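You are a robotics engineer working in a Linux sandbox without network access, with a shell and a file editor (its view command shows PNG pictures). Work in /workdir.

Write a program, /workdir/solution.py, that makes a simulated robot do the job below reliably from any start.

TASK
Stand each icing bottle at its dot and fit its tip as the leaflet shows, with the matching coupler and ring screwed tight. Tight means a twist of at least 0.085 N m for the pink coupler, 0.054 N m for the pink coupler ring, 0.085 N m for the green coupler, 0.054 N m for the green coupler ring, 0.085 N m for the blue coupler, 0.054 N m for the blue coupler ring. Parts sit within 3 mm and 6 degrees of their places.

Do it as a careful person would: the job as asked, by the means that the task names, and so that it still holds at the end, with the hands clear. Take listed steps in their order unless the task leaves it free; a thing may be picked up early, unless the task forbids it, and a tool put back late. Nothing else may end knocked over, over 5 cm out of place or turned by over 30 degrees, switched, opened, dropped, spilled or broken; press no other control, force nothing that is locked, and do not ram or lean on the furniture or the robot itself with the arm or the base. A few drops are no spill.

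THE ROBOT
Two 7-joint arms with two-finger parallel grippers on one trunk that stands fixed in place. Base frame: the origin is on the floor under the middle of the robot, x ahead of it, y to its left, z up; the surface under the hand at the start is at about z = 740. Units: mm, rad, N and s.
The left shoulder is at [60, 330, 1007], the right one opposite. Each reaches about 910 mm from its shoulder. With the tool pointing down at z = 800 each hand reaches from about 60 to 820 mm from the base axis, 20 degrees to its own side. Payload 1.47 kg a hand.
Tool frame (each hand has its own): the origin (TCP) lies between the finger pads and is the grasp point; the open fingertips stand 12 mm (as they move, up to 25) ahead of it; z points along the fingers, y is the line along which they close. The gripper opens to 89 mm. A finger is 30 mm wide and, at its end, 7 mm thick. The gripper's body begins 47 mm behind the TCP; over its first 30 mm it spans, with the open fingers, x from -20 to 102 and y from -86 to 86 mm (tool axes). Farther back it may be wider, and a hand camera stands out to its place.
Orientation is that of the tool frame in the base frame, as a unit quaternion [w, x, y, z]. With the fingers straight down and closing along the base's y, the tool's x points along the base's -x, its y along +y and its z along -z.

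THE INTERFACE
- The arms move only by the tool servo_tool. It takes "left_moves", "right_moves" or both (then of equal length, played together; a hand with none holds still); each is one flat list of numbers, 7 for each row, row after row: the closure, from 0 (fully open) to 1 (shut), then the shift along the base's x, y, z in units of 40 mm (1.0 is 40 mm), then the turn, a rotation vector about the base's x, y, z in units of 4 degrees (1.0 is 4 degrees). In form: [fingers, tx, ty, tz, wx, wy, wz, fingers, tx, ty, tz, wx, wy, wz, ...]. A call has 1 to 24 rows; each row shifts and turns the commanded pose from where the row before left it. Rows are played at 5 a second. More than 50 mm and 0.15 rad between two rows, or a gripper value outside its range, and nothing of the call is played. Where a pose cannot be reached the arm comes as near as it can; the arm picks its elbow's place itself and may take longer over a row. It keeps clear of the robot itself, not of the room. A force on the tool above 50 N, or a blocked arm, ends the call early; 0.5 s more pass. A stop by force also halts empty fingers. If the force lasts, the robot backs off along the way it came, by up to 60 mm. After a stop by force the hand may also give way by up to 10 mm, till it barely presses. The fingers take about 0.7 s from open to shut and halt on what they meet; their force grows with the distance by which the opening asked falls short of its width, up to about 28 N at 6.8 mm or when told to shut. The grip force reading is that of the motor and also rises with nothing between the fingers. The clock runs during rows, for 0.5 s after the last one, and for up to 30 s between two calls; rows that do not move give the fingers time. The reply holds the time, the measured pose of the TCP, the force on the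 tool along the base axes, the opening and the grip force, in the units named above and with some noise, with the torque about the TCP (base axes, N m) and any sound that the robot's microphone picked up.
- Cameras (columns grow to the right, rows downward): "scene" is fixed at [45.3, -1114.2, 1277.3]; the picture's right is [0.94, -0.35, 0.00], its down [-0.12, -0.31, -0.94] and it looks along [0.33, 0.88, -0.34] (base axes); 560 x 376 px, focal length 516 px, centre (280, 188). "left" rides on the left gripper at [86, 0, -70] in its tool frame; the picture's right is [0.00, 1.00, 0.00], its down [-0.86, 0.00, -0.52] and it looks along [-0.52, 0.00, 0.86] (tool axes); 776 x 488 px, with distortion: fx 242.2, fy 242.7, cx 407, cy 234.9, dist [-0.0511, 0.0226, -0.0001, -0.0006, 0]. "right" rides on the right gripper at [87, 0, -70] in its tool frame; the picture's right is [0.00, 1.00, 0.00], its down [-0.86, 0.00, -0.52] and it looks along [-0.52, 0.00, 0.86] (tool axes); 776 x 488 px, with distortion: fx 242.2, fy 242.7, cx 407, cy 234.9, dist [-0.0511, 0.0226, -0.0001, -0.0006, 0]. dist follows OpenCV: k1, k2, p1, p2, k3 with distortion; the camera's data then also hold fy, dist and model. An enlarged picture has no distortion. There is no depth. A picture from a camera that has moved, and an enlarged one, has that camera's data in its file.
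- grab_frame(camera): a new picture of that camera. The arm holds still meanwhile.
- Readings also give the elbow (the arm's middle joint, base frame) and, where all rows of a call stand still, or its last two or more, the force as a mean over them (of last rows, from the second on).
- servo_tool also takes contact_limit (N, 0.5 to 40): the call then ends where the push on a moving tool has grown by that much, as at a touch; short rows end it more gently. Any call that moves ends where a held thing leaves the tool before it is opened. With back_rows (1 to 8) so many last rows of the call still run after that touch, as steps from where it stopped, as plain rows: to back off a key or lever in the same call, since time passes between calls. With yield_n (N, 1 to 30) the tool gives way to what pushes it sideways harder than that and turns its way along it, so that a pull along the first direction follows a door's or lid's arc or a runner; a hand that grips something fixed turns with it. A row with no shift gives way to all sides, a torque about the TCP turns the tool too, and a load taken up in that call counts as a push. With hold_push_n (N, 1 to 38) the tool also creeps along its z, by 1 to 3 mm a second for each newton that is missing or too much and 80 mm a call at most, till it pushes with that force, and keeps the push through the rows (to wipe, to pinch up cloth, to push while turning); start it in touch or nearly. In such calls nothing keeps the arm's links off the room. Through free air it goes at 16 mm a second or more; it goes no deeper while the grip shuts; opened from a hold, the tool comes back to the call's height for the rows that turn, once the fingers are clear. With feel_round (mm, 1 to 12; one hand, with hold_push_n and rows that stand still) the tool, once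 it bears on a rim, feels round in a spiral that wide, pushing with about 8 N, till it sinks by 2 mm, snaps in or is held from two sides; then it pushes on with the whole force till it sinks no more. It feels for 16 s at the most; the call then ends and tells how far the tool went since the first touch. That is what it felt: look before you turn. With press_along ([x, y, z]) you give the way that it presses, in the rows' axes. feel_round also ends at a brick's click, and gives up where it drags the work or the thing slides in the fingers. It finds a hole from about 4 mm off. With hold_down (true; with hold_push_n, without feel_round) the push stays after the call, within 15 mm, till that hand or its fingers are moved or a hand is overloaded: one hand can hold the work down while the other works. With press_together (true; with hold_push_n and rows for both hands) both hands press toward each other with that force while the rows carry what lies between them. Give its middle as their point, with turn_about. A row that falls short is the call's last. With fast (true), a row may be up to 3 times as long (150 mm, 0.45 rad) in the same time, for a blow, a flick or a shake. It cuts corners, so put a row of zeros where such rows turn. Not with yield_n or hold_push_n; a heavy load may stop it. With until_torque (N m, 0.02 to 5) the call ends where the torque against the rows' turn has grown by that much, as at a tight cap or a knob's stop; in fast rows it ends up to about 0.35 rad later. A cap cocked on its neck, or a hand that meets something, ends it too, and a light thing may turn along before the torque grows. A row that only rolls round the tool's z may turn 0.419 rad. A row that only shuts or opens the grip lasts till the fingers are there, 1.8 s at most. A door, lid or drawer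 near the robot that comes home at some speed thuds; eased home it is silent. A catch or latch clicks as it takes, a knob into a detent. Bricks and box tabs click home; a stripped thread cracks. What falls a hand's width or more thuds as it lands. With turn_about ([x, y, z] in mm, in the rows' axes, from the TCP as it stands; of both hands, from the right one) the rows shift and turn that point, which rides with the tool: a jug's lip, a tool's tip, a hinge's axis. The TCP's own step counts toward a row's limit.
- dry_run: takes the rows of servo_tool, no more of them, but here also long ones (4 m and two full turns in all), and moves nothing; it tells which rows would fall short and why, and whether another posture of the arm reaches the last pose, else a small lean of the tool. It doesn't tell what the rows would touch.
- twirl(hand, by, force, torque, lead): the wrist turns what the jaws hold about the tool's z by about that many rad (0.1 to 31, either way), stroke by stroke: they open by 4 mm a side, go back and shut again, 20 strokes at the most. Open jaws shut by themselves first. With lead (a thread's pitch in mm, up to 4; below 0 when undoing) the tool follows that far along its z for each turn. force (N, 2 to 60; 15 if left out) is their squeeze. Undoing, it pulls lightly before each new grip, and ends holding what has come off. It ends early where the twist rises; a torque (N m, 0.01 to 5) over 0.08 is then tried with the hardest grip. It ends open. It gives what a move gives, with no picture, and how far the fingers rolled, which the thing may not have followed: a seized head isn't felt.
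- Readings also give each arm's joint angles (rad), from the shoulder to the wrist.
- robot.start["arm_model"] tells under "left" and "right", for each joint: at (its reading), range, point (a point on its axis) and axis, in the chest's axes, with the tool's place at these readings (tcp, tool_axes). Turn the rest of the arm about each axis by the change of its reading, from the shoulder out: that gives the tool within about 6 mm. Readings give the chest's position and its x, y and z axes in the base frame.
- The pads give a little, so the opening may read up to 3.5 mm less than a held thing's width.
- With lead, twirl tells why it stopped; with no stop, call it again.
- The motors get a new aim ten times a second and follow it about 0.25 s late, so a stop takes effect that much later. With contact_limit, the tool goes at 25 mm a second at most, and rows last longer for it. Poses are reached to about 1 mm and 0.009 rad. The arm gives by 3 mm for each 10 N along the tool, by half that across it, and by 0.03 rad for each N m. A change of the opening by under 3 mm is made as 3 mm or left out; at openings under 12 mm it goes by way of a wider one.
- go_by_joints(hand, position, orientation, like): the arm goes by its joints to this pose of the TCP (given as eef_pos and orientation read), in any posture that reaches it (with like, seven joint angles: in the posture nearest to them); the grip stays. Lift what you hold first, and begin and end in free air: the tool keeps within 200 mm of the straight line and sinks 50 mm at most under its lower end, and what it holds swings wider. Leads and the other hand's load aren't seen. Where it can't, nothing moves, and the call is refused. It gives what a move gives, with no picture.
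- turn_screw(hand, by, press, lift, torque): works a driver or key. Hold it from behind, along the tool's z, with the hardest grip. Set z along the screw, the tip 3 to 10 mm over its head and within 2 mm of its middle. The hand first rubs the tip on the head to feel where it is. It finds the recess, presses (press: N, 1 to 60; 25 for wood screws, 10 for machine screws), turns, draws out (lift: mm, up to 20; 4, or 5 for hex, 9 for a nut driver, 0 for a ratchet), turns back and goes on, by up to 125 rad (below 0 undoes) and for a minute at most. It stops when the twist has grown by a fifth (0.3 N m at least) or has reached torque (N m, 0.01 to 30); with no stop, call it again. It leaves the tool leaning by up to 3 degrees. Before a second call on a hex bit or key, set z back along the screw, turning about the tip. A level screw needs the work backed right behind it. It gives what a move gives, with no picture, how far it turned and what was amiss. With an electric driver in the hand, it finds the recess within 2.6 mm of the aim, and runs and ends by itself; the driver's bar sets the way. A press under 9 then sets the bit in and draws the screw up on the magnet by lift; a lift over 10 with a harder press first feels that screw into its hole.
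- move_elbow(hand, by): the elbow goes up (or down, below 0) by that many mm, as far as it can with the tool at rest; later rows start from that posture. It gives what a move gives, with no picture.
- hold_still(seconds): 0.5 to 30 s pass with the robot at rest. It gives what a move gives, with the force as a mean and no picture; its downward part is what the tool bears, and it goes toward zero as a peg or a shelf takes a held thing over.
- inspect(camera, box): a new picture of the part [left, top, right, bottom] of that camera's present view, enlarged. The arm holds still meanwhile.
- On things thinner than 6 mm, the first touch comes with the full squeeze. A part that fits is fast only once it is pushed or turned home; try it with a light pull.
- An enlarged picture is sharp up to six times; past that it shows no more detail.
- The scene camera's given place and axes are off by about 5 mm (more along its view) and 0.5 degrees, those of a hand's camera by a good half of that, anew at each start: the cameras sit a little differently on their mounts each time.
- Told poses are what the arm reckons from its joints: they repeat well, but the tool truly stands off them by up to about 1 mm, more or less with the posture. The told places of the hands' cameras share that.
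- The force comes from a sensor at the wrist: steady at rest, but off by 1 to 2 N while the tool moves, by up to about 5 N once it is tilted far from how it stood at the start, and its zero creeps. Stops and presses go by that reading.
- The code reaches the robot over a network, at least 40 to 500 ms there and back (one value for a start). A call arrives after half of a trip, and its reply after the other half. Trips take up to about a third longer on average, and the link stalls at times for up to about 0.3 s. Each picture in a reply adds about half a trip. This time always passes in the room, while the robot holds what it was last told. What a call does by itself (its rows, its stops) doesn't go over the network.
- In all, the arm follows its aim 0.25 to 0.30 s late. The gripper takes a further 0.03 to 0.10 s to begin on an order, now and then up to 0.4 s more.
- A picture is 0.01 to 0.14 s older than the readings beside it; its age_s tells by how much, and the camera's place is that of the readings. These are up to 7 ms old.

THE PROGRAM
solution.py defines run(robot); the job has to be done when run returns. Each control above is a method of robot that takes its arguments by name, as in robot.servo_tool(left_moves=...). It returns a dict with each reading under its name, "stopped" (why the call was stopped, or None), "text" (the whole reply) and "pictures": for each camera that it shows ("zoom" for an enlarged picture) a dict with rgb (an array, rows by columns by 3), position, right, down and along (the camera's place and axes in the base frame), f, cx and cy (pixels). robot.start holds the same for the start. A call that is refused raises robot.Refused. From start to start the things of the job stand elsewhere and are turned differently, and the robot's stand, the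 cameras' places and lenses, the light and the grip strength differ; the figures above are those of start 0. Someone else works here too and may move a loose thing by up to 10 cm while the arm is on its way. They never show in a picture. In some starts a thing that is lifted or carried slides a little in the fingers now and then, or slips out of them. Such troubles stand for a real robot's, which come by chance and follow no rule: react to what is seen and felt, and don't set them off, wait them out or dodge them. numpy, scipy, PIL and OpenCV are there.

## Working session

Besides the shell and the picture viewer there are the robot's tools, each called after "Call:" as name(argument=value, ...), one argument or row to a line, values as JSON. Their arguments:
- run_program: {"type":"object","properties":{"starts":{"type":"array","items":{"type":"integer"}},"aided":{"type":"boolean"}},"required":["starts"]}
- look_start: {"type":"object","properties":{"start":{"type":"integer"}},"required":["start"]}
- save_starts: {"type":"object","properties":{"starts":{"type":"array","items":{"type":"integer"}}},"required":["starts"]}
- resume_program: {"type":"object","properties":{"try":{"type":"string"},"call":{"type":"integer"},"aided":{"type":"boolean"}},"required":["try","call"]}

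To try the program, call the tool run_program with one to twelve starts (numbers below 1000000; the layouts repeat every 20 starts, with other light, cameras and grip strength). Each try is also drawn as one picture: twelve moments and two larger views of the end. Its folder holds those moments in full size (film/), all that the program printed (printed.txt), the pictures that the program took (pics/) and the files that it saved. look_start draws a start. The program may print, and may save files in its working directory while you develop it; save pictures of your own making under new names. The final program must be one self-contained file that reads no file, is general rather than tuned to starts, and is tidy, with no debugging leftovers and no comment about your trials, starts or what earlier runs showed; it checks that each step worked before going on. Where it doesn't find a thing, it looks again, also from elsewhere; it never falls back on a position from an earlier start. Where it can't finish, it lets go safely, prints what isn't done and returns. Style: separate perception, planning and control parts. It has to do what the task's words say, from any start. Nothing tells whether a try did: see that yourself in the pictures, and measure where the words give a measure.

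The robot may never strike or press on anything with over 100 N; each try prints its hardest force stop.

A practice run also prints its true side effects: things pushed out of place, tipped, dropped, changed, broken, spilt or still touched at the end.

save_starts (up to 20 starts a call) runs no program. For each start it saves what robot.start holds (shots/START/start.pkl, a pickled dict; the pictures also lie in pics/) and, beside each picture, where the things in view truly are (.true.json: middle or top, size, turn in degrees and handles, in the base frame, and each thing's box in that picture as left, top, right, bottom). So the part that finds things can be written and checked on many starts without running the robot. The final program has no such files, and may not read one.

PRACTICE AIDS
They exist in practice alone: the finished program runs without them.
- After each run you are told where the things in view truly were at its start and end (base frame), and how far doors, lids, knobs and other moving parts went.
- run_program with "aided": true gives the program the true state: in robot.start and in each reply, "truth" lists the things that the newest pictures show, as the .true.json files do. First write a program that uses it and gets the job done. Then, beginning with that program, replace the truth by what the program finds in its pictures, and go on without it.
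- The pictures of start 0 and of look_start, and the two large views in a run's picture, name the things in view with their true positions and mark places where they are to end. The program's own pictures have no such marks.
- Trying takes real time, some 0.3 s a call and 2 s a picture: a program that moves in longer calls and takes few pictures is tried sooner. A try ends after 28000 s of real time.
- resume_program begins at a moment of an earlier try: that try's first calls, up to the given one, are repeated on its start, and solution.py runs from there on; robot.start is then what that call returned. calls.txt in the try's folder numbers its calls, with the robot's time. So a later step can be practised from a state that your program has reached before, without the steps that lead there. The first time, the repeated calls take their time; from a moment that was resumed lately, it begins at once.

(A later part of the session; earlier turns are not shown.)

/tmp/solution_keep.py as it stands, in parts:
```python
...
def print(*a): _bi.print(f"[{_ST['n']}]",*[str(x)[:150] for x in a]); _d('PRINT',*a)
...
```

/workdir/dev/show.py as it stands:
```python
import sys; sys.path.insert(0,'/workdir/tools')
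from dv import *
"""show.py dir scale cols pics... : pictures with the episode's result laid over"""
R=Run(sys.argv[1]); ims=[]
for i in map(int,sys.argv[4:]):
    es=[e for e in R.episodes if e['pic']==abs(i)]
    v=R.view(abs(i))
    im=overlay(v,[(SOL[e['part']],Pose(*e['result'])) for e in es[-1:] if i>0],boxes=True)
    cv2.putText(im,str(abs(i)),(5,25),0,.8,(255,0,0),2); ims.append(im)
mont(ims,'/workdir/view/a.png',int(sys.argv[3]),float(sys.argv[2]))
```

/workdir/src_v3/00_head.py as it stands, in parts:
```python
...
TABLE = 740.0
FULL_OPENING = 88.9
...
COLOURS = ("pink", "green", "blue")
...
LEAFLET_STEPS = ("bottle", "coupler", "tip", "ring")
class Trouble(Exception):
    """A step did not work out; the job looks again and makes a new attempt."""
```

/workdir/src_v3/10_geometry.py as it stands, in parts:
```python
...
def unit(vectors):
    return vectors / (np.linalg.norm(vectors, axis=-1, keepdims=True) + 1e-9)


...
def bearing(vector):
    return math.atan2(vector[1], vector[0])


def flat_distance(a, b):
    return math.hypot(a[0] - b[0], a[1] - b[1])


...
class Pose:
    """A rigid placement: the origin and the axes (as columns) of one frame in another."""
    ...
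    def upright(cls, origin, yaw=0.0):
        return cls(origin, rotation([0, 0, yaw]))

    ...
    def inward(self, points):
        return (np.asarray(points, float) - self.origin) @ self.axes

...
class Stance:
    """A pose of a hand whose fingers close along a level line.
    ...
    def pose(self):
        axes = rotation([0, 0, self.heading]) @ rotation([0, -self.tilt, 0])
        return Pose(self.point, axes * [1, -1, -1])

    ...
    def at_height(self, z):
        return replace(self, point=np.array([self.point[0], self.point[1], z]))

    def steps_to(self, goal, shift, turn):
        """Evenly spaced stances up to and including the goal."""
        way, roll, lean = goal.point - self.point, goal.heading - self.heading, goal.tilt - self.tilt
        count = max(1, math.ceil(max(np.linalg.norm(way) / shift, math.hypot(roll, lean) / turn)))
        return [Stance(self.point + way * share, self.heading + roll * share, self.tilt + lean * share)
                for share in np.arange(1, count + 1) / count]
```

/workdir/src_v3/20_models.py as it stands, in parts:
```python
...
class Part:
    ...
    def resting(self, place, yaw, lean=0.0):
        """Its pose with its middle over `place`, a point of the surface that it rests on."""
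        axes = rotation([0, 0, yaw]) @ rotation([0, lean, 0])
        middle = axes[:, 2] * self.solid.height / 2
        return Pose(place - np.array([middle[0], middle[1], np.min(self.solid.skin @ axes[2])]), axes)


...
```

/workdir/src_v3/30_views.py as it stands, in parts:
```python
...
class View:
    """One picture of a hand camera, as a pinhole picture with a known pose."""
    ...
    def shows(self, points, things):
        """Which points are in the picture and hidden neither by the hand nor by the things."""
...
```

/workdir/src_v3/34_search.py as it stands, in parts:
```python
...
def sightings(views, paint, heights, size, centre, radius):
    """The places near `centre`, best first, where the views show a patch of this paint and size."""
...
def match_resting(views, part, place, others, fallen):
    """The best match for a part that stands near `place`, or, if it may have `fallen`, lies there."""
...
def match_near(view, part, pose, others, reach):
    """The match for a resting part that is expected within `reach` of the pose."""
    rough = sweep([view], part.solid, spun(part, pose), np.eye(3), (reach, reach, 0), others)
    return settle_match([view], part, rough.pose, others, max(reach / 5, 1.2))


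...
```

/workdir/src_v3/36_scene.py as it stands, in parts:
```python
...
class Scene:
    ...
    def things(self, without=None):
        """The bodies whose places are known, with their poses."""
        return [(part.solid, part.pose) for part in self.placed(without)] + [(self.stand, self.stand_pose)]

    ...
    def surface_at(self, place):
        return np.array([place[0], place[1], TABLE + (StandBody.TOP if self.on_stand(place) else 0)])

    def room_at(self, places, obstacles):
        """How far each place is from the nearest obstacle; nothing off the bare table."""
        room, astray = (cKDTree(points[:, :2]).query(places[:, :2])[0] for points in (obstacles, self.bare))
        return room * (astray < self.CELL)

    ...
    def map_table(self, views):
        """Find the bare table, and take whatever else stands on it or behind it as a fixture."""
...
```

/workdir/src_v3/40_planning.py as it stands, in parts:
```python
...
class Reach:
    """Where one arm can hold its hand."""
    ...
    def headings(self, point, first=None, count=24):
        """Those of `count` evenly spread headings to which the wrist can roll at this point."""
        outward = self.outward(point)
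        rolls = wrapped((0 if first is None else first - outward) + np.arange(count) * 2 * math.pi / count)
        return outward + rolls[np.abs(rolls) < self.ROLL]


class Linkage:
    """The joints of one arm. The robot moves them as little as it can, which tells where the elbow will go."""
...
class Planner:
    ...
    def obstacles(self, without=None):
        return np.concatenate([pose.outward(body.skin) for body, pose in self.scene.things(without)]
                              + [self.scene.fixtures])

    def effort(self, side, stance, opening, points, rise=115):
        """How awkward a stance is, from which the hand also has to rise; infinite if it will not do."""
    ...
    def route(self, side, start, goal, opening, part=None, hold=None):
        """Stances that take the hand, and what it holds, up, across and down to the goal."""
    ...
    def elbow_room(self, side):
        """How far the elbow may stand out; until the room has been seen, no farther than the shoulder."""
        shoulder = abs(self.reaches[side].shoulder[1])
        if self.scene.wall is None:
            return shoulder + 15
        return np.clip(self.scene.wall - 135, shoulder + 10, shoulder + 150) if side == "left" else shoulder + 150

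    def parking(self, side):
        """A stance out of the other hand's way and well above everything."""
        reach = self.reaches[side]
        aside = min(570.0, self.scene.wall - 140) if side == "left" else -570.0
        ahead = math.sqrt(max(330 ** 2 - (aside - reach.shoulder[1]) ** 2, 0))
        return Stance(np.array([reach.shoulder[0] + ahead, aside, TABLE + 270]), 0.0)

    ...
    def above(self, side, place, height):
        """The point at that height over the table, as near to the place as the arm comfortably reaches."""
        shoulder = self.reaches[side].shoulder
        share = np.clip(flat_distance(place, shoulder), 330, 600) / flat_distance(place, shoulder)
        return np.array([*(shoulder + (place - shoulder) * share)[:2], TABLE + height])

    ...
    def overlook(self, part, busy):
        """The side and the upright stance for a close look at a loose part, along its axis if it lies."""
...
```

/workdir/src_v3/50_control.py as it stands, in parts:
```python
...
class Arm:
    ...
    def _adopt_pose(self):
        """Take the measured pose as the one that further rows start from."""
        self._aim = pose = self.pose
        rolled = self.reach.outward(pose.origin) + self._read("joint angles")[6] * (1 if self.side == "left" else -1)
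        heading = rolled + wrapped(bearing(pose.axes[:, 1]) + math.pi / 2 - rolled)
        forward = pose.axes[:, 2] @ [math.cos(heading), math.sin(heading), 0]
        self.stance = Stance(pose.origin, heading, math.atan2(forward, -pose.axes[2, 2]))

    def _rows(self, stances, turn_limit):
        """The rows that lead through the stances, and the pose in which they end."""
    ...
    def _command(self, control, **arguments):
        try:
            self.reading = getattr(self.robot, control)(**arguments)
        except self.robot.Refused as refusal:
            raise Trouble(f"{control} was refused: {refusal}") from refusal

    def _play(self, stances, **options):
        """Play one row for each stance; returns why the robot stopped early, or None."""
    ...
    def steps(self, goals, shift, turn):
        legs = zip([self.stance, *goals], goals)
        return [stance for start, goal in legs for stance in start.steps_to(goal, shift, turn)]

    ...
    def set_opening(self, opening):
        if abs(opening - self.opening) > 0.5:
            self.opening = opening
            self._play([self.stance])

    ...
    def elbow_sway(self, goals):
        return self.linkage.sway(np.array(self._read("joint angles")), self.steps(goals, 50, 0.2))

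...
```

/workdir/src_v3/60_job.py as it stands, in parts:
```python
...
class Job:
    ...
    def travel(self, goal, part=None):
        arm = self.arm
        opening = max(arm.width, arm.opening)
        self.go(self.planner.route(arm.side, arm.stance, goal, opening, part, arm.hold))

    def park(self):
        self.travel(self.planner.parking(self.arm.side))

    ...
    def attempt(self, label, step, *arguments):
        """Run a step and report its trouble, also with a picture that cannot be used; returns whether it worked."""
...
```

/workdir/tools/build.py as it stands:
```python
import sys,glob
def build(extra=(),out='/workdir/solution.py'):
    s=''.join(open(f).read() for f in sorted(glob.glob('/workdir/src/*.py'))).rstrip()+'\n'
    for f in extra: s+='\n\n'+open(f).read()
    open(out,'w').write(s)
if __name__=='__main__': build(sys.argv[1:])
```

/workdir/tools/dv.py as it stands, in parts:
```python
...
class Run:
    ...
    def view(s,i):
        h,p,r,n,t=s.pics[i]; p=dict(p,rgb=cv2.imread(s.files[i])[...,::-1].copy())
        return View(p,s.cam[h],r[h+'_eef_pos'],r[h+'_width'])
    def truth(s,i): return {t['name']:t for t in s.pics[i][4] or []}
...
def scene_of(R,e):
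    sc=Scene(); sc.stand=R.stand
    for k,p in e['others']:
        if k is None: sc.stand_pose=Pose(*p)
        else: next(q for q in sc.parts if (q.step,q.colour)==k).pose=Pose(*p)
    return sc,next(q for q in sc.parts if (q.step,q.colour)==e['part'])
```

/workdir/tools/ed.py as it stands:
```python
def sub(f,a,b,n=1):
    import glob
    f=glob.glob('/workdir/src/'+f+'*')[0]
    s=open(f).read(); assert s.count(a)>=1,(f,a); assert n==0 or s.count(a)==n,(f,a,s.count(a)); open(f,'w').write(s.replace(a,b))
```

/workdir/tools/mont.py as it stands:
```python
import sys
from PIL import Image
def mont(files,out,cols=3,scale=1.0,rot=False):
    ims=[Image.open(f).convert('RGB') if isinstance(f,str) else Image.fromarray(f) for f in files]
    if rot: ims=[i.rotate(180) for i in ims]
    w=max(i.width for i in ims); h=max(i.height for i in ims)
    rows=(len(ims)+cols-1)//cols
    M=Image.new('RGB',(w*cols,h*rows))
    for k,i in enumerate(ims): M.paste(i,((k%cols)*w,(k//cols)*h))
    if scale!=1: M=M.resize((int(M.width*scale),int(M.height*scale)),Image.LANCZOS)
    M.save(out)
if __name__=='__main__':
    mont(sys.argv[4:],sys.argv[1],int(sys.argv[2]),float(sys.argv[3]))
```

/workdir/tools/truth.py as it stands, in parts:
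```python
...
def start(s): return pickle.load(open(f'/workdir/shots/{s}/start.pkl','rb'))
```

```bash
cd /workdir; python dev/show.py runs/032_start562 0.8 2 24 25 26 27; cat > dev/t35.py <<'E'
import sys; sys.path.insert(0,'/workdir/tools')
from dv import *
R=Run('runs/032_start562'); e=[e for e in R.episodes if e['pic']==23][-1]
sc,part=scene_of(R,e); last=np.array([783,218,787.])
for i in range(24,30):
    v=R.view(i); t=R.truth(i).get('green icing bottle'); print(i,v.hand.origin,t and (t['centre'],t['tilt'],t['yaw']))
    pl=sightings([v],'green',(15,40),22,last,300); print('  places',np.array(pl))
    for p in pl[:2]:
        m=match_resting([v],part,sc.surface_at(p),sc.things(without=part),True); print('   ',m.pose.origin,round(m.pose.lean,2),f'{m.edges:.2f} {m.paint:.2f} {m.seen:.2f}')
    m=match_near(v,part,Pose.upright([792,211,740],math.radians(24)),sc.things(without=part),4); print('   true',m.pose.origin,f'{m.edges:.2f} {m.paint:.2f} {m.seen:.2f}')
E
python dev/t35.py
```

```text
24 [653.  238.7 959.9] ([792.0, 211.0, 787.0], 0, 24.0)
  places []
   true [792.38 210.8  740.  ] 0.79 0.62 0.39
25 [652.7 237.8 988.9] ([792.0, 211.0, 787.0], 0, 24.0)
  places [[785. 220.]
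 [830. 178.]]
    [793.   210.15 740.  ] 0.0 0.64 0.76 0.90
    [842.72 136.19 762.  ] 1.57 0.27 0.39 0.96
   true [792.82 210.23 740.  ] 0.64 0.75 0.90
26 [651.4 232.9 840. ] ([792.0, 211.0, 787.0], 0, 24.0)
  places []
   true [787.72 208.43 740.  ] 0.00 0.00 0.00
27 [652.7 238.2 989.5] ([792.0, 211.0, 787.0], 0, 24.0)
  places [[779. 205.]
 [839. 226.]]
    [793.   210.89 740.  ] 0.0 0.64 0.90 0.92
    [876.81 241.72 762.  ] 1.57 0.24 0.42 0.93
   true [793.02 210.83 740.  ] 0.64 0.90 0.92
28 [459.5 230.7 999.6] ([792.0, 211.0, 787.0], 0, 24.0)
  places []
   true [793.83 209.89 740.  ] 0.00 0.00 0.00
29 [479.  130.5 929.1] ([792.0, 211.0, 787.0], 0, 24.0)
  places [[788. 208.]]
    [793.23 211.13 740.  ] 0.0 0.70 0.86 0.85
   true [793.21 211.12 740.  ] 0.70 0.86 0.85
```

View /workdir/view/a.png

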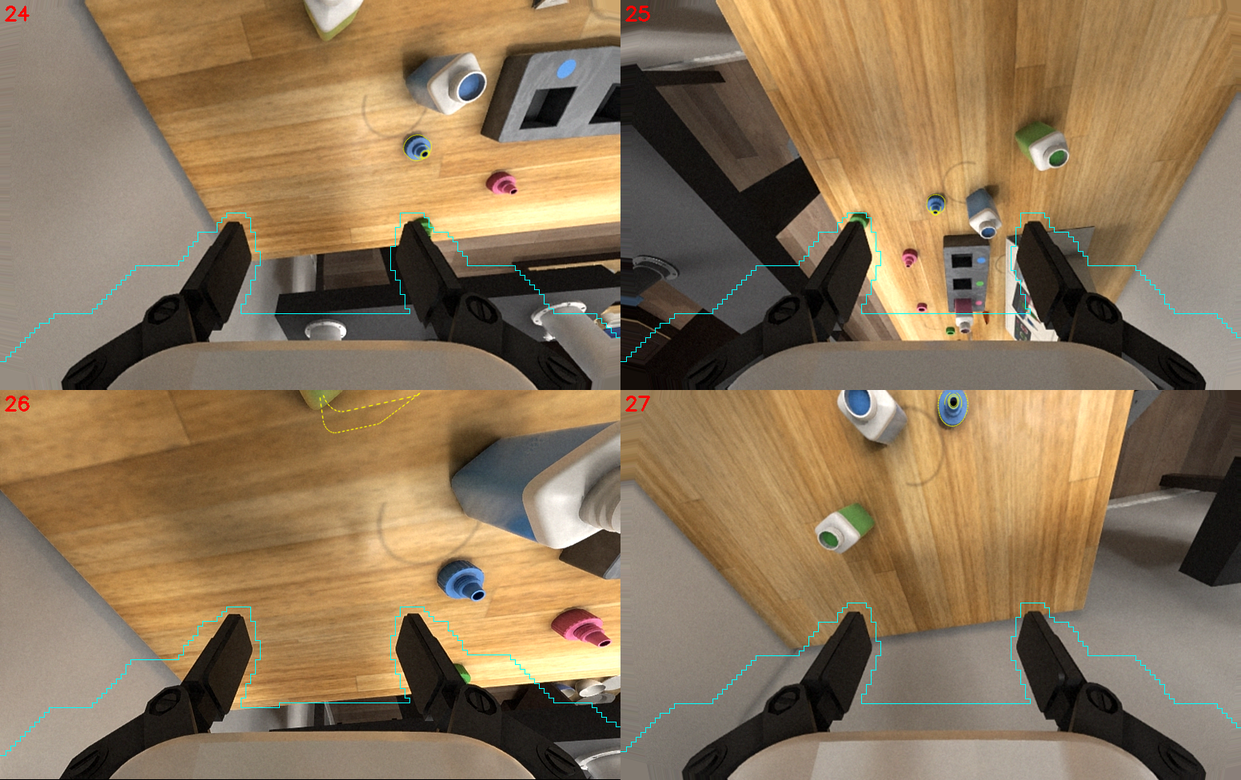

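```bash
cd /workdir; cat > /tmp/e6.py <<'E'
import sys; sys.path.insert(0,'/workdir/tools')
from ed import sub
sub('40','''            for heading in reach.headings(point, *((bearing(part.pose.axes[:, 2]), 2) if part.lies else (None, 4))):
                cost = self.effort(side, Stance(point, heading), FULL_OPENING, points, 0) + 3 * (side != busy)
                options.append((cost + (height + flat_distance(point, part.middle)) / 10, side, Stance(point, heading)))
''','''            for heading in reach.headings(point, axis, 12):
                stance = Stance(point, heading)
                cost = self.effort(side, stance, FULL_OPENING, points, 0) + 3 * (side != busy)
                cost += np.linalg.norm(point - part.middle) / 10 + 15 * part.lies * abs(math.sin(heading - axis))
                options.append((cost + 100 * out_of_sight(stance, part.skin), side, stance))
''')
sub('40','''        points, options = self.obstacles(), []
''','''        points, axis, options = self.obstacles(), bearing(part.pose.axes[:, 2]), []
''')
sub('40','''def fingertip_stance(''','''def out_of_sight(stance, points):
    """The share of the points that lie near or past the edge of the hand's picture, or behind its fingers."""
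    x, y, z = (stance.pose.inward(points) - EYE).T
    return 1 - np.mean((-0.1 * z < -x) & (-x < 0.85 * z) & (np.abs(y) < np.hypot(x, z)))


def fingertip_stance(''')
sub('00','''UP = np''','''EYE = np.array([86.0, 0.0, -70.0])   # the place of a hand's camera in the tool frame
UP = np''')
sub('60','''    def park(self):
        self.travel(self.planner.parking(self.arm.side))

    def use(self, side):
        if side != self.arm.side:
            self.park()
''','''    def use(self, side):
        if side != self.arm.side:
            self.travel(self.planner.parking(self.arm.side))
''')
sub('60','''        self.attempt("parking", self.park)
''','''        self.attempt("hand", self.travel, self.arm.stance.at_height(TABLE + 290))
''')
E
python /tmp/e6.py; cat dev/t24.py; cat > dev/t36.py <<'E'
import sys; sys.path.insert(0,'/workdir/tools')
from dv import *
rng=np.random.default_rng(0); bad=n=0; D=[]
for d in sorted(glob.glob('runs/032*')):
    R=Run(d); e=R.episodes[0]; sc,p0=scene_of(R,e); p0.pose=Pose(*e['pose'])
    views=[R.view(i) for i in range(12)]; sc.map_table(views)
    P=Planner(sc,{s:Reach(Linkage(R.start['arm_model'][s],R.start['chest position']).points[0]) for s in ('right','left')})
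    for k in range(25):
        part=sc.parts[rng.integers(12)]; keep=part.pose
        while True:
            place=sc.bare[rng.integers(len(sc.bare))]
            if sc.room_at(place[None],P.obstacles(part))[0]>part.solid.height/2+10 and min(flat_distance(place,r.shoulder) for r in P.reaches.values())<830: break
        part.pose=part.resting(place,rng.uniform(0,6.3),rng.choice([0,*part.solid.lying])); part.lost=True
        side,st=P.overlook(part,rng.choice(['left','right']))
        cam=R.cam[side]; pic=dict(R.start['pictures'][side]); cp=st.pose@cam.mount
        pic.update(position=cp.origin,right=cp.axes[:,0],down=cp.axes[:,1],along=cp.axes[:,2])
        v=View(pic,cam,st.point,88.9); s1=v.shows(part.skin,()).mean(); s2=v.shows(part.skin,sc.things(without=part)).mean()
        eff=P.effort(side,st,88.9,P.obstacles(),0); n+=1; D.append(np.linalg.norm(cp.origin-part.middle))
        if s2<0.7 or eff==math.inf: bad+=1; print(d[-3:],part.name,place[:2],round(part.pose.lean,1),side,st.point,round(st.heading,1),round(s1,2),round(s2,2),round(eff))
        part.pose=keep; part.lost=False
print(bad,n,np.percentile(D,[0,50,90,100]))
E
time python dev/t36.py
```

```text
from scenes import *
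for i,d in enumerate(scenes()):
    sc,P=make(d); stances={s:P.parking(s) for s in P.reaches}; busy='left'; out=[]; t1=time.time()
    for p in sc.parts:
        plan=next(P.transfers(p,stances,busy),None)
        if not plan or not plan.berth: out.append(p.name+' NOPLAN'); continue
        g=plan.grasp; n=''
        try:
            if g.side!=busy: P.route(busy,stances[busy],P.parking(busy),89); stances[busy]=P.parking(busy)
            busy=g.side; hold=g.stance.pose.inverse()@p.pose
            r0=P.route(busy,stances[busy],g.stance.shifted(UP*70),g.opening)
            r=P.route(busy,g.stance,plan.setting.shifted(UP*(plan.berth.lead_in+22)),p.kind.width,p,hold); n='^'*(len(r)>3)+'`'*(len(r0)>3)
        except Trouble as e: n='NOROUTE'
        stances[busy]=plan.setting.shifted(UP*50)
        p.pose=sc.seat(p); p.mounted=True
        tw=P.twirling(p,busy,plan.setting)[0] if p.kind.pitch else busy
        out.append(f"{busy[0]}{math.degrees(g.stance.tilt):.0f}{'' if tw==busy else '>'}{n}{'n' if g.opening-p.kind.width<15 else ''}")
    bad=[s for s,x in list(P.stand_views('left'))+list(P.stand_views('right'))+[(s,x) for s in P.reaches for x in [P.parking(s),*P.lookouts(s)]] if P.reaches[s].spare(x)<=0]
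    print(i,' '.join(out),bad,round(time.time()-t1,1),flush=True)
553 blue coupler [480. 620.] 1.6 right [302.63 218.85 840.  ] -0.1 0.0 0.0 5
1 300 [125.08 184.5  273.   444.16]
real	0m25.018s
user	0m26.687s
sys	0m0.320s
```

```bash
cd /workdir; cat > /tmp/e7.py <<'E'
import sys; sys.path.insert(0,'/workdir/tools')
from ed import sub
sub('40','''        for (side, reach), height in itertools.product(self.reaches.items(), (100, 140, 190, 240)):
            point = self.above(side, part.middle, height)
''','''        places = part.middle, part.middle + 80 * unit([300, 0, TABLE] - part.middle)
        for (side, reach), place, height in itertools.product(self.reaches.items(), places, (100, 140, 190, 240)):
            point = self.above(side, place, height)
''')
E
python /tmp/e7.py; time python dev/t36.py; grep -A16 "def overlook" src/40_planning.py; cat dev/scenes.py; cat dev/t25.py
```

```text
0 300 [125.08 183.88 252.06 401.27]
    def overlook(self, part, busy):
        """The side and the upright stance for a close look at a loose part, along its axis if it lies."""
        points, axis, options = self.obstacles(), bearing(part.pose.axes[:, 2]), []
        places = part.middle, part.middle + 80 * unit([300, 0, TABLE] - part.middle)
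        for (side, reach), place, height in itertools.product(self.reaches.items(), places, (100, 140, 190, 240)):
            point = self.above(side, place, height)
            for heading in reach.headings(point, axis, 12):
                stance = Stance(point, heading)
                cost = self.effort(side, stance, FULL_OPENING, points, 0) + 3 * (side != busy)
                cost += np.linalg.norm(point - part.middle) / 10 + 15 * part.lies * abs(math.sin(heading - axis))
                options.append((cost + 100 * out_of_sight(stance, part.skin), side, stance))
        return min(options, key=lambda option: option[0])[1:]

    def twirling(self, part, side, present):
        """The side and the upright stance for screwing the part down; the hand at work if it reaches well."""
        stances = {side: grip_stance(part, present.heading, 0.0, 2)}
        for other, reach in self.reaches.items():
import sys; sys.path.insert(0,'/workdir/tools')
from dv import *
import os
def scenes():
    if not os.path.exists('/workdir/dev/scenes.pkl'):
        out=[]
        for f in survey_logs():
            S,cams,V,T=load_survey(f); A=V['left']+V['right']
            sc=Scene(); sc.stand,sc.stand_pose=find_stand(A)
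            for p in sc.parts: p.pose=tpose(T[tname(p.step,p.colour)])
            sc.map_table(A)
            out.append((list(sc.stand.places),(sc.stand_pose.origin,sc.stand_pose.axes),[(p.pose.origin,p.pose.axes) for p in sc.parts],sc.fixtures,sc.bare,sc.wall,{s:np.array(S['chest position'])+S['arm_model'][s]['point'][0] for s in cams}))
        pickle.dump(out,open('/workdir/dev/scenes.pkl','wb'))
    return pickle.load(open('/workdir/dev/scenes.pkl','rb'))
def make(d):
    sc=Scene(); sc.stand=StandBody(d[0]); sc.stand_pose=Pose(*d[1])
    for p,q in zip(sc.parts,d[2]): p.pose=Pose(*q)
    sc.fixtures,sc.bare,sc.wall=d[3:6]
    return sc,Planner(sc,{s:Reach(v) for s,v in d[6].items()})
def st(s): return f'h{math.degrees(s.heading):.0f}t{math.degrees(s.tilt):.0f}'
from scenes import *
import collections
rng=np.random.default_rng(int(sys.argv[1])); D=scenes(); tally=collections.Counter(); N=int(sys.argv[2])
def case():
    i=rng.integers(20); sc,P=make(D[i]); k=rng.choice(eval(os.environ.get("K","range(12)")))
    for p in sc.parts[:k]: p.pose=sc.seat(p); p.mounted=True
    p=sc.parts[k]; pts=P.obstacles(without=p); lean=math.radians(rng.choice([*np.degrees(p.solid.lying),*np.degrees(p.solid.lying),0]))
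    a,b=p.middle,sc.seat(p).origin; mode=rng.integers(2)
    while True:
        place=a+(b-a)*rng.uniform()+rng.normal(0,50,3); place[2]=TABLE; yaw=rng.uniform(0,6.28)
        if sc.on_stand(place,3): continue
        p.pose=p.resting(place,yaw,lean); gap=cKDTree(pts).query(p.skin)[0].min()
        if any(sc.on_stand(x,0) for x in p.skin[::5]) or gap<3 or any(flat_distance(place,o.middle)<o.solid.radius+p.solid.radius for o in sc.placed(without=p)): continue
        if mode==0 or gap<7: return i,sc,P,p,gap
        if rng.uniform()<.003: mode=0
for n in range(N):
    i,sc,P,p,gap=case(); stances={s:P.parking(s) for s in P.reaches}; busy='left' if p.middle[1]>0 else 'right'; t0=time.time()
    head=f'L{i} {p.name} {p.middle[:2].round()} lean{math.degrees(p.pose.lean):.0f} gap{gap:.0f}'; out=[]; ok=False; worst=0
    for step in range(8):
        t1=time.time(); plan=next(P.transfers(p,stances,busy),None); worst=max(worst,time.time()-t1)
        if not plan:
            out.append('NOPLAN'); pts=P.obstacles(without=p); c=sc.stand_pose.inward(p.middle)
            out.append(f"local {c[:2].round()} yaw {math.degrees(wrapped(bearing(p.pose.axes[:,2])-sc.stand_pose.yaw)):.0f} true {len(cheapest(P.true_grasps(p,pts)))} rough {len(cheapest(P.rough_grasps(p,pts)))} near "+str([(o.name,round(flat_distance(o.middle,p.middle))) for o in sc.placed(p) if flat_distance(o.middle,p.middle)<75])+f' fix {cKDTree(sc.fixtures).query(p.middle)[0]:.0f}'); break
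        g=plan.grasp; hold=g.stance.pose.inverse()@p.pose
        try:
            s,o=P.overlook(p,busy); tag='O'; P.route(s,stances[s],o,89); stances[s]=o
            stances['left' if g.side=='right' else 'right']=P.parking('left' if g.side=='right' else 'right'); busy=g.side
            tag='A'; P.route(busy,stances[busy],g.stance.shifted(UP*(p.solid.height-p.grip+41)),g.opening)
            tag='C'; P.route(busy,g.stance,plan.setting.shifted(UP*((plan.berth.lead_in if plan.berth else 0)+22)),p.kind.width,p,hold)
        except Trouble: out.append('NOROUTE'+tag+' '+st(g.stance)+'>'+st(plan.setting)); break
        stances[busy]=plan.setting.shifted(UP*50)
        if plan.berth: ok=True; out.append(f"H{busy[0]}{math.degrees(g.stance.tilt):.0f}>{math.degrees(plan.setting.tilt):.0f}"); break
        q=plan.setting.pose@hold; mid=q.outward(UP*p.solid.height/2); before=p.pose.lean
        lean=0 if q.lean<math.radians(p.kind.rights+1) else min(np.radians(np.degrees(p.solid.lying)),key=lambda l:abs(l-q.lean))
        p.pose=p.resting(np.array([*mid[:2],TABLE]),bearing(q.axes[:,2])+(0 if g.true else rng.uniform(-.7,.7)),lean)
        out.append(('P' if not g.true else 'S' if abs(before-lean)<.1 else 'R')+busy[0]+(f'{math.degrees(g.stance.tilt):.0f}>{math.degrees(plan.setting.tilt):.0f}/{math.degrees(q.lean):.0f}' if abs(before-lean)>.1 else ''))
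    tally[''.join(o[0] for o in out)+('' if ok else ' FAIL')]+=1
    if not ok or worst>8 or len(out)>3 or len(sys.argv)>3: print(head,out,ok,round(worst,1),flush=True)
print(tally)
real	0m39.449s
user	0m40.410s
sys	0m0.553s
```

```bash
cd /workdir; cat > dev/drop2.py <<'E'
# ---- development drop hook: parts are let fall somewhere on their usual way ----
Job.ATTEMPTS=8
_tr=Job.travel; _DR={}
_PLAN=dict(bottle=2,coupler=2,tip=2,ring=2)
def _travel(s,goal,part=None):
    if 'rng' not in _DR:
        r=_DR['rng']=np.random.default_rng(int(abs(s.arms['left'].robot.start['left_eef_pos'][0]*1000+s.arms['right'].robot.start['right_eef_pos'][1]*77)))
        _DR['todo']={(st,COLOURS[i]) for st in LEAFLET_STEPS for i in r.permutation(3)[:_PLAN[st]]}
    r=_DR['rng']
    if part is not None and (part.step,part.colour) in _DR['todo']:
        _DR['todo'].remove((part.step,part.colour)); arm=s.arm
        way=s.planner.route(arm.side,arm.stance,goal,arm.width,part,arm.hold)
        if arm.elbow_sway(way)>s.planner.elbow_room(arm.side): return _tr(s,goal,part)
        st=arm.steps(way[:1],36,0.13); n=len(st); st=st+[st[-1]]+[x for a,b in zip(way,way[1:-1]) for x in a.steps_to(b,36,0.13)]
        k=int(r.integers(1,n+1) if r.uniform()<.35 else r.integers(n,max(len(st)-1,n+1))); st=st[:k+4][:24]; k=min(k,len(st)-1)
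        rows,aim=arm._rows(st,0.145); a=rows[arm.side+'_moves']
        for i in range(k,len(st)): a[7*i]=1-(part.kind.width+6)/FULL_OPENING
        arm._command('servo_tool',**rows); arm._adopt_pose(); arm.opening=part.kind.width+6
        arm._play([arm.stance]*3); arm.set_opening(0)
        raise Trouble(f'DEV DROP {k}/{n}')
    return _tr(s,goal,part)
Job.travel=_travel
E
python tools/build.py dev/rec.py dev/drop2.py; python -c "import solution"
```

```text
(no output)
```

Call:
run_program(
  starts=[562,565,564,572,576,579,574,563],
  aided=true,
)

```text
start 562: the program ran to its end; ended at 1527 s after 788 calls; force stops 0; side effects: none; picture: runs/033_start562/film.png
truly, at the start (base frame, mm): icing bottle stand middle [658.0, -124.0, 758.0], turned 86.0 degrees; pink icing bottle middle [820.0, 121.0, 787.0], turned -137.0 degrees; gold star tip middle [604.0, -521.0, 757.0], turned 136.0 degrees; green icing bottle middle [783.0, 218.0, 787.0], turned 26.0 degrees; copper leaf tip middle [705.0, -338.0, 757.0], turned -114.0 degrees; blue icing bottle middle [704.0, 97.0, 787.0], turned 33.0 degrees; steel round tip middle [646.0, -465.0, 757.0], turned -16.0 degrees; pink coupler middle [533.0, -40.0, 757.0], turned -149.0 degrees; pink coupler ring middle [516.0, -268.0, 746.0], turned 119.0 degrees; green coupler middle [452.0, 80.0, 757.0], turned 84.0 degrees; green coupler ring middle [583.0, -426.0, 746.0], turned -105.0 degrees; blue coupler middle [618.0, 104.0, 757.0], turned 159.0 degrees; blue coupler ring middle [633.0, -310.0, 746.0], turned 174.0 degrees
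truly, at the end (base frame, mm): icing bottle stand middle [658.0, -124.0, 758.0], turned 86.0 degrees; pink icing bottle middle [641.0, -208.0, 793.0], turned -95.0 degrees; gold star tip middle [641.0, -207.0, 870.0], turned 118.0 degrees; green icing bottle middle [648.0, -124.0, 793.0], turned -6.0 degrees; copper leaf tip middle [648.0, -123.0, 870.0], turned -87.0 degrees; blue icing bottle middle [655.0, -39.0, 793.0], turned 86.0 degrees; steel round tip middle [646.0, -465.0, 757.0], turned -16.0 degrees; pink coupler middle [641.0, -208.0, 846.0], turned -138.0 degrees; pink coupler ring middle [641.0, -208.0, 852.0], turned 111.0 degrees; green coupler middle [648.0, -124.0, 846.0], turned 86.0 degrees; green coupler ring middle [648.0, -124.0, 852.0], turned -101.0 degrees; blue coupler middle [455.0, 17.0, 754.0], turned -177.0 degrees; blue coupler ring middle [633.0, -310.0, 746.0], turned 174.0 degrees; icing bottle leaflet middle [859.0, -221.0, 873.0], turned -89.0 degrees
[69] green bottle: DEV DROP 20/4
[122] blue bottle: DEV DROP 2/2
[222] pink coupler: DEV DROP 6/3
[311] blue coupler: DEV DROP 2/4
[338] blue coupler: stopped in row 11 (left hand): the held thing left the tool; the commanded pose is now the measured one
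[429] blue coupler: stopped in row 11 (right hand): the held thing left the tool; the commanded pose is now the measured one
[496] gold tip: DEV DROP 2/2
[550] copper tip: DEV DROP 2/2
[619] pink ring: DEV DROP 6/4
[685] green ring: DEV DROP 8/3
[788] Not done: blue coupler, steel tip, blue ring
calls 788 time 1527

start 565: the program ran to its end; ended at 1535 s after 633 calls; force stops 0; side effects: none; picture: runs/033_start565/film.png
truly, at the start (base frame, mm): icing bottle stand middle [564.0, -33.0, 758.0], turned -117.0 degrees; pink icing bottle middle [733.0, 302.0, 787.0], turned -35.0 degrees; gold star tip middle [659.0, -271.0, 757.0], turned -114.0 degrees; green icing bottle middle [777.0, 383.0, 787.0], turned -121.0 degrees; copper leaf tip middle [711.0, -271.0, 757.0], turned -157.0 degrees; blue icing bottle middle [671.0, 163.0, 787.0], turned 49.0 degrees; steel round tip middle [653.0, -208.0, 757.0], turned -19.0 degrees; pink coupler middle [526.0, 179.0, 757.0], turned -12.0 degrees; pink coupler ring middle [503.0, -355.0, 746.0], turned 139.0 degrees; green coupler middle [597.0, 209.0, 757.0], turned 17.0 degrees; green coupler ring middle [497.0, -487.0, 746.0], turned 6.0 degrees; blue coupler middle [485.0, 394.0, 757.0], turned -45.0 degrees; blue coupler ring middle [486.0, -245.0, 746.0], turned 3.0 degrees
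truly, at the end (base frame, mm): icing bottle stand middle [564.0, -33.0, 758.0], turned -117.0 degrees; pink icing bottle middle [612.0, 38.0, 793.0], turned -29.0 degrees; gold star tip middle [612.0, 38.0, 870.0], turned -37.0 degrees; green icing bottle middle [572.0, -37.0, 793.0], turned 151.0 degrees; copper leaf tip middle [573.0, -37.0, 870.0], turned -179.0 degrees; blue icing bottle middle [533.0, -112.0, 793.0], turned -27.0 degrees; steel round tip middle [533.0, -112.0, 870.0], turned -124.0 degrees; pink coupler middle [612.0, 38.0, 846.0], turned -25.0 degrees; pink coupler ring middle [612.0, 38.0, 852.0], turned 144.0 degrees; green coupler middle [572.0, -37.0, 846.0], turned 11.0 degrees; green coupler ring middle [572.0, -37.0, 852.0], turned 24.0 degrees; blue coupler middle [533.0, -112.0, 846.0], turned -31.0 degrees; blue coupler ring middle [533.0, -112.0, 852.0], turned -43.0 degrees; icing bottle leaflet middle [878.0, -137.0, 873.0], turned -98.0 degrees
[44] pink bottle: DEV DROP 12/4
[96] green bottle: DEV DROP 5/5
[193] green coupler: DEV DROP 5/3
[248] blue coupler: DEV DROP 2/2
[306] gold tip: DEV DROP 9/2
[397] steel tip: DEV DROP 6/3
[499] green ring: DEV DROP 5/2
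[552] blue ring: DEV DROP 4/4
[633] All three bottles are fitted.
calls 633 time 1535

start 564: the program ran to its end; ended at 1326 s after 639 calls; force stops 0; side effects: none; picture: runs/033_start564/film.png
truly, at the start (base frame, mm): icing bottle stand middle [534.0, 84.0, 758.0], turned 101.0 degrees; pink icing bottle middle [741.0, 317.0, 787.0], turned -90.0 degrees; gold star tip middle [525.0, -238.0, 757.0], turned 111.0 degrees; green icing bottle middle [496.0, 502.0, 787.0], turned -18.0 degrees; copper leaf tip middle [674.0, -45.0, 757.0], turned -167.0 degrees; blue icing bottle middle [619.0, 276.0, 787.0], turned -26.0 degrees; steel round tip middle [574.0, -175.0, 757.0], turned 48.0 degrees; pink coupler middle [419.0, 209.0, 757.0], turned 21.0 degrees; pink coupler ring middle [451.0, -191.0, 746.0], turned 121.0 degrees; green coupler middle [497.0, 288.0, 757.0], turned -156.0 degrees; green coupler ring middle [451.0, -289.0, 746.0], turned 144.0 degrees; blue coupler middle [417.0, 388.0, 757.0], turned -171.0 degrees; blue coupler ring middle [506.0, -138.0, 746.0], turned -18.0 degrees; icing bottle leaflet middle [841.0, -45.0, 873.0], turned -78.0 degrees
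truly, at the end (base frame, mm): icing bottle stand middle [534.0, 84.0, 758.0], turned 101.0 degrees; pink icing bottle middle [541.0, -2.0, 793.0], turned -80.0 degrees; gold star tip middle [541.0, -2.0, 870.0], turned 135.0 degrees; green icing bottle middle [524.0, 82.0, 793.0], turned -81.0 degrees; copper leaf tip middle [524.0, 82.0, 870.0], turned -160.0 degrees; blue icing bottle middle [507.0, 165.0, 793.0], turned -81.0 degrees; steel round tip middle [508.0, 165.0, 870.0], turned 47.0 degrees; pink coupler middle [541.0, -2.0, 846.0], turned -170.0 degrees; pink coupler ring middle [541.0, -2.0, 852.0], turned 119.0 degrees; green coupler middle [524.0, 82.0, 846.0], turned -159.0 degrees; green coupler ring middle [524.0, 82.0, 852.0], turned 176.0 degrees; blue coupler middle [507.0, 165.0, 846.0], turned 157.0 degrees; blue coupler ring middle [507.0, 165.0, 852.0], turned -17.0 degrees; icing bottle leaflet middle [841.0, -45.0, 873.0], turned -78.0 degrees
[41] pink bottle: DEV DROP 5/4
[110] blue bottle: DEV DROP 9/2
[165] pink coupler: DEV DROP 2/4
[334] blue coupler: DEV DROP 3/3
[393] gold tip: DEV DROP 2/2
[442] copper tip: DEV DROP 2/3
[539] green ring: DEV DROP 2/2
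[594] blue ring: DEV DROP 3/2
[639] All three bottles are fitted.
calls 639 time 1326

start 572: the program ran to its end; ended at 1257 s after 755 calls; force stops 0; side effects: none; picture: runs/033_start572/film.png
truly, at the start (base frame, mm): icing bottle stand middle [561.0, 18.0, 758.0], turned -34.0 degrees; pink icing bottle middle [759.0, 235.0, 787.0], turned -2.0 degrees; gold star tip middle [610.0, -244.0, 757.0], turned -75.0 degrees; green icing bottle middle [677.0, 403.0, 787.0], turned 149.0 degrees; copper leaf tip middle [664.0, -188.0, 757.0], turned -49.0 degrees; blue icing bottle middle [684.0, 194.0, 787.0], turned 91.0 degrees; steel round tip middle [628.0, -303.0, 757.0], turned 119.0 degrees; pink coupler middle [567.0, 272.0, 757.0], turned -39.0 degrees; pink coupler ring middle [439.0, -246.0, 746.0], turned -8.0 degrees; green coupler middle [487.0, 371.0, 757.0], turned -176.0 degrees; green coupler ring middle [573.0, -346.0, 746.0], turned 1.0 degrees; blue coupler middle [561.0, 367.0, 757.0], turned -10.0 degrees; blue coupler ring middle [503.0, -152.0, 746.0], turned -80.0 degrees
truly, at the end (base frame, mm): 
[40] pink bottle: DEV DROP 11/4
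[134] green bottle: DEV DROP 12/4
[250] pink coupler: DEV DROP 3/3
[304] green coupler: DEV DROP 5/3
[409] copper tip: DEV DROP 1/2
[436] copper tip: stopped in row 7 (right hand): the held thing left the tool; the commanded pose is now the measured one
[462] copper tip: it does not look right between the fingers
[482] copper tip: it does not look right between the fingers
[502] copper tip: it does not look right between the fingers
[521] copper tip: it does not look right between the fingers
[541] copper tip: it does not look right between the fingers
[559] copper tip: it does not look right between the fingers
[582] steel tip: DEV DROP 2/2
[633] pink ring: DEV DROP 6/3
[673] pink ring: neither hand can take it
[679] pink ring: neither hand can take it
[683] pink ring: neither hand can take it
[687] pink ring: neither hand can take it
[691] pink ring: neither hand can take it
[695] pink ring: neither hand can take it
[699] pink ring: neither hand can take it
[711] blue ring: the fingers met something on the way down
[755] Not done: copper tip, pink ring, green ring
calls 755 time 1257

start 576: the program ran to its end; ended at 1605 s after 855 calls; force stops 0; side effects: none; picture: runs/033_start576/film.png
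truly, at the start (base frame, mm): icing bottle stand middle [550.0, 27.0, 758.0], turned -14.0 degrees; pink icing bottle middle [676.0, 338.0, 787.0], turned -104.0 degrees; gold star tip middle [722.0, -372.0, 757.0], turned 23.0 degrees; green icing bottle middle [718.0, 420.0, 787.0], turned 165.0 degrees; copper leaf tip middle [578.0, -140.0, 757.0], turned 7.0 degrees; blue icing bottle middle [592.0, 230.0, 787.0], turned -178.0 degrees; steel round tip middle [637.0, -168.0, 757.0], turned -148.0 degrees; pink coupler middle [510.0, 262.0, 757.0], turned -104.0 degrees; pink coupler ring middle [527.0, -228.0, 746.0], turned 77.0 degrees; green coupler middle [605.0, 320.0, 757.0], turned 64.0 degrees; green coupler ring middle [616.0, -271.0, 746.0], turned 117.0 degrees; blue coupler middle [415.0, 340.0, 757.0], turned 37.0 degrees; blue coupler ring middle [564.0, -87.0, 746.0], turned -8.0 degrees
truly, at the end (base frame, mm): icing bottle stand middle [550.0, 27.0, 758.0], turned -14.0 degrees; pink icing bottle middle [470.0, 58.0, 793.0], turned -104.0 degrees; gold star tip middle [722.0, -372.0, 757.0], turned 23.0 degrees; green icing bottle middle [431.0, -108.0, 787.0], turned 103.0 degrees; copper leaf tip middle [578.0, -140.0, 757.0], turned 7.0 degrees; blue icing bottle middle [635.0, 16.0, 793.0], turned 165.0 degrees; steel round tip middle [635.0, 16.0, 870.0], turned -134.0 degrees; pink coupler middle [463.0, 226.0, 757.0], turned 13.0 degrees; pink coupler ring middle [527.0, -228.0, 746.0], turned 77.0 degrees; green coupler middle [605.0, 320.0, 757.0], turned 64.0 degrees; green coupler ring middle [616.0, -271.0, 746.0], turned 117.0 degrees; blue coupler middle [635.0, 16.0, 846.0], turned 48.0 degrees; blue coupler ring middle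 [635.0, 16.0, 852.0], turned -23.0 degrees; icing bottle leaflet middle [847.0, -56.0, 873.0], turned -91.0 degrees
[44] pink bottle: DEV DROP 13/4
[137] green bottle: DEV DROP 4/4
[252] green bottle: it is not to be seen
[329] green bottle: it is not to be seen
[382] green bottle: it is not to be seen
[447] green bottle: it is not to be seen
[506] green bottle: it is not to be seen
[552] pink coupler: DEV DROP 2/2
[569] pink coupler: it is not where it was
[583] pink coupler: it is not where it was
[599] pink coupler: it is not where it was
[624] pink coupler: it does not look right between the fingers
[644] pink coupler: it does not look right between the fingers
[662] pink coupler: it does not look right between the fingers
[681] pink coupler: it does not look right between the fingers
[702] blue coupler: DEV DROP 8/2
[755] steel tip: DEV DROP 6/3
[808] blue ring: DEV DROP 7/4
[855] Not done: green bottle, pink coupler, green coupler, gold tip, copper tip, pink ring, green ring
calls 855 time 1605

start 579: the program ran to its end; ended at 1336 s after 674 calls; force stops 0; side effects: none; picture: runs/033_start579/film.png
truly, at the start (base frame, mm): icing bottle stand middle [591.0, 61.0, 758.0], turned 97.0 degrees; pink icing bottle middle [591.0, 345.0, 787.0], turned -84.0 degrees; gold star tip middle [613.0, -190.0, 757.0], turned -89.0 degrees; green icing bottle middle [589.0, 533.0, 787.0], turned 179.0 degrees; copper leaf tip middle [693.0, -67.0, 757.0], turned 86.0 degrees; blue icing bottle middle [593.0, 247.0, 787.0], turned -31.0 degrees; steel round tip middle [718.0, -161.0, 757.0], turned 45.0 degrees; pink coupler middle [463.0, 260.0, 757.0], turned -26.0 degrees; pink coupler ring middle [484.0, -176.0, 746.0], turned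 -24.0 degrees; green coupler middle [427.0, 383.0, 757.0], turned 84.0 degrees; green coupler ring middle [620.0, -255.0, 746.0], turned 164.0 degrees; blue coupler middle [501.0, 469.0, 757.0], turned -48.0 degrees; blue coupler ring middle [398.0, -4.0, 746.0], turned -126.0 degrees
truly, at the end (base frame, mm): icing bottle stand middle [591.0, 61.0, 758.0], turned 97.0 degrees; pink icing bottle middle [592.0, -25.0, 793.0], turned -84.0 degrees; gold star tip middle [592.0, -26.0, 870.0], turned -88.0 degrees; green icing bottle middle [581.0, 59.0, 793.0], turned -173.0 degrees; copper leaf tip middle [581.0, 59.0, 870.0], turned 82.0 degrees; blue icing bottle middle [570.0, 144.0, 793.0], turned -81.0 degrees; steel round tip middle [570.0, 144.0, 870.0], turned -57.0 degrees; pink coupler middle [592.0, -25.0, 846.0], turned 6.0 degrees; pink coupler ring middle [592.0, -25.0, 852.0], turned -14.0 degrees; green coupler middle [581.0, 59.0, 846.0], turned -24.0 degrees; green coupler ring middle [581.0, 59.0, 852.0], turned -162.0 degrees; blue coupler middle [570.0, 144.0, 846.0], turned -39.0 degrees; blue coupler ring middle [570.0, 144.0, 852.0], turned -143.0 degrees; letter a type middle [482.0, -635.0, 749.0], turned -5.0 degrees; icing bottle leaflet middle [893.0, 31.0, 873.0], turned -89.0 degrees; letter o type middle [552.0, -625.0, 749.0], turned -70.0 degrees
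[40] pink bottle: DEV DROP 6/4
[114] blue bottle: DEV DROP 6/2
[168] pink coupler: DEV DROP 10/4
[245] green coupler: DEV DROP 5/4
[391] copper tip: DEV DROP 4/3
[440] steel tip: DEV DROP 4/5
[544] pink ring: DEV DROP 4/4
[602] green ring: DEV DROP 3/3
[674] All three bottles are fitted.
calls 674 time 1336

start 574: the program ran to its end; ended at 1571 s after 829 calls; force stops 0; side effects: pressed on wallx+ with the arm or base; picture: runs/033_start574/film.png
truly, at the start (base frame, mm): icing bottle stand middle [501.0, -118.0, 758.0], turned 18.0 degrees; pink icing bottle middle [689.0, 100.0, 787.0], turned 44.0 degrees; gold star tip middle [606.0, -505.0, 757.0], turned 146.0 degrees; green icing bottle middle [564.0, 150.0, 787.0], turned -18.0 degrees; copper leaf tip middle [608.0, -302.0, 757.0], turned -23.0 degrees; blue icing bottle middle [580.0, 72.0, 787.0], turned 150.0 degrees; steel round tip middle [603.0, -362.0, 757.0], turned -32.0 degrees; pink coupler middle [466.0, 66.0, 757.0], turned -154.0 degrees; pink coupler ring middle [535.0, -398.0, 746.0], turned 63.0 degrees; green coupler middle [389.0, 74.0, 757.0], turned -20.0 degrees; green coupler ring middle [376.0, -494.0, 746.0], turned -87.0 degrees; blue coupler middle [426.0, 215.0, 757.0], turned -94.0 degrees; blue coupler ring middle [492.0, -271.0, 746.0], turned -65.0 degrees; icing bottle leaflet middle [758.0, -216.0, 873.0], turned -90.0 degrees
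truly, at the end (base frame, mm): icing bottle stand middle [501.0, -118.0, 758.0], turned 18.0 degrees; pink icing bottle middle [417.0, -135.0, 793.0], turned 18.0 degrees; gold star tip middle [606.0, -505.0, 757.0], turned 146.0 degrees; green icing bottle middle [524.0, 219.0, 768.0], turned 29.0 degrees; copper leaf tip middle [608.0, -302.0, 757.0], turned -23.0 degrees; blue icing bottle middle [579.0, -83.0, 793.0], turned -165.0 degrees; steel round tip middle [578.0, -83.0, 870.0], turned -28.0 degrees; pink coupler middle [340.0, -19.0, 754.0], turned 105.0 degrees; pink coupler ring middle [535.0, -398.0, 746.0], turned 63.0 degrees; green coupler middle [389.0, 74.0, 757.0], turned -20.0 degrees; green coupler ring middle [376.0, -494.0, 746.0], turned -87.0 degrees; blue coupler middle [579.0, -83.0, 846.0], turned -103.0 degrees; blue coupler ring middle [579.0, -83.0, 852.0], turned -65.0 degrees; icing bottle leaflet middle [758.0, -216.0, 873.0], turned -90.0 degrees
[38] pink bottle: DEV DROP 1/4
[93] green bottle: DEV DROP 2/4
[155] green bottle: it is not to be seen
[210] green bottle: it is not to be seen
[257] green bottle: it is not to be seen
[305] green bottle: it is not to be seen
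[362] green bottle: it is not to be seen
[413] green bottle: it is not to be seen
[471] green bottle: it is not to be seen
[517] pink coupler: DEV DROP 3/3
[635] pink coupler: the arm fell short
[667] pink coupler: the arm fell short
[702] pink coupler: the arm fell short
[758] steel tip: DEV DROP 8/2
[829] Not done: green bottle, pink coupler, green coupler, gold tip, copper tip, pink ring, green ring
calls 829 time 1571

start 563: the program ran to its end; ended at 1972 s after 880 calls; force stops 0; side effects: none; picture: runs/033_start563/film.png
truly, at the start (base frame, mm): icing bottle stand middle [537.0, -103.0, 758.0], turned -88.0 degrees; pink icing bottle middle [540.0, 89.0, 787.0], turned 150.0 degrees; gold star tip middle [697.0, -398.0, 757.0], turned 143.0 degrees; green icing bottle middle [618.0, 201.0, 787.0], turned -15.0 degrees; copper leaf tip middle [529.0, -348.0, 757.0], turned 31.0 degrees; blue icing bottle middle [666.0, -37.0, 787.0], turned 72.0 degrees; steel round tip middle [494.0, -285.0, 757.0], turned 157.0 degrees; pink coupler middle [414.0, 43.0, 757.0], turned 144.0 degrees; pink coupler ring middle [359.0, -384.0, 746.0], turned -130.0 degrees; green coupler middle [475.0, 159.0, 757.0], turned -42.0 degrees; green coupler ring middle [495.0, -416.0, 746.0], turned 112.0 degrees; blue coupler middle [415.0, 347.0, 757.0], turned -52.0 degrees; blue coupler ring middle [452.0, -171.0, 746.0], turned -1.0 degrees
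truly, at the end (base frame, mm): icing bottle stand middle [537.0, -103.0, 758.0], turned -88.0 degrees; pink icing bottle middle [545.0, -17.0, 793.0], turned -178.0 degrees; gold star tip middle [633.0, -133.0, 757.0], turned 40.0 degrees; green icing bottle middle [547.0, -103.0, 793.0], turned -90.0 degrees; copper leaf tip middle [548.0, -103.0, 870.0], turned 39.0 degrees; blue icing bottle middle [550.0, -188.0, 793.0], turned -1.0 degrees; steel round tip middle [550.0, -188.0, 870.0], turned 169.0 degrees; pink coupler middle [545.0, -17.0, 846.0], turned 145.0 degrees; pink coupler ring middle [359.0, -384.0, 746.0], turned -130.0 degrees; green coupler middle [547.0, -103.0, 846.0], turned -64.0 degrees; green coupler ring middle [547.0, -103.0, 852.0], turned 116.0 degrees; blue coupler middle [550.0, -188.0, 846.0], turned -128.0 degrees; blue coupler ring middle [550.0, -188.0, 852.0], turned -65.0 degrees; icing bottle leaflet middle [825.0, 43.0, 873.0], turned -86.0 degrees
[40] pink bottle: DEV DROP 5/4
[115] blue bottle: DEV DROP 2/4
[192] green coupler: DEV DROP 1/3
[252] blue coupler: DEV DROP 10/5
[345] gold tip: DEV DROP 12/3
[394] gold tip: it is not to be seen
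[438] gold tip: it is not to be seen
[493] gold tip: it is not to be seen
[541] gold tip: it is not to be seen
[590] gold tip: it is not to be seen
[640] gold tip: it is not to be seen
[689] gold tip: it is not to be seen
[737] steel tip: DEV DROP 4/4
[820] blue ring: DEV DROP 5/6
[880] Not done: gold tip, pink ring
calls 880 time 1971
```

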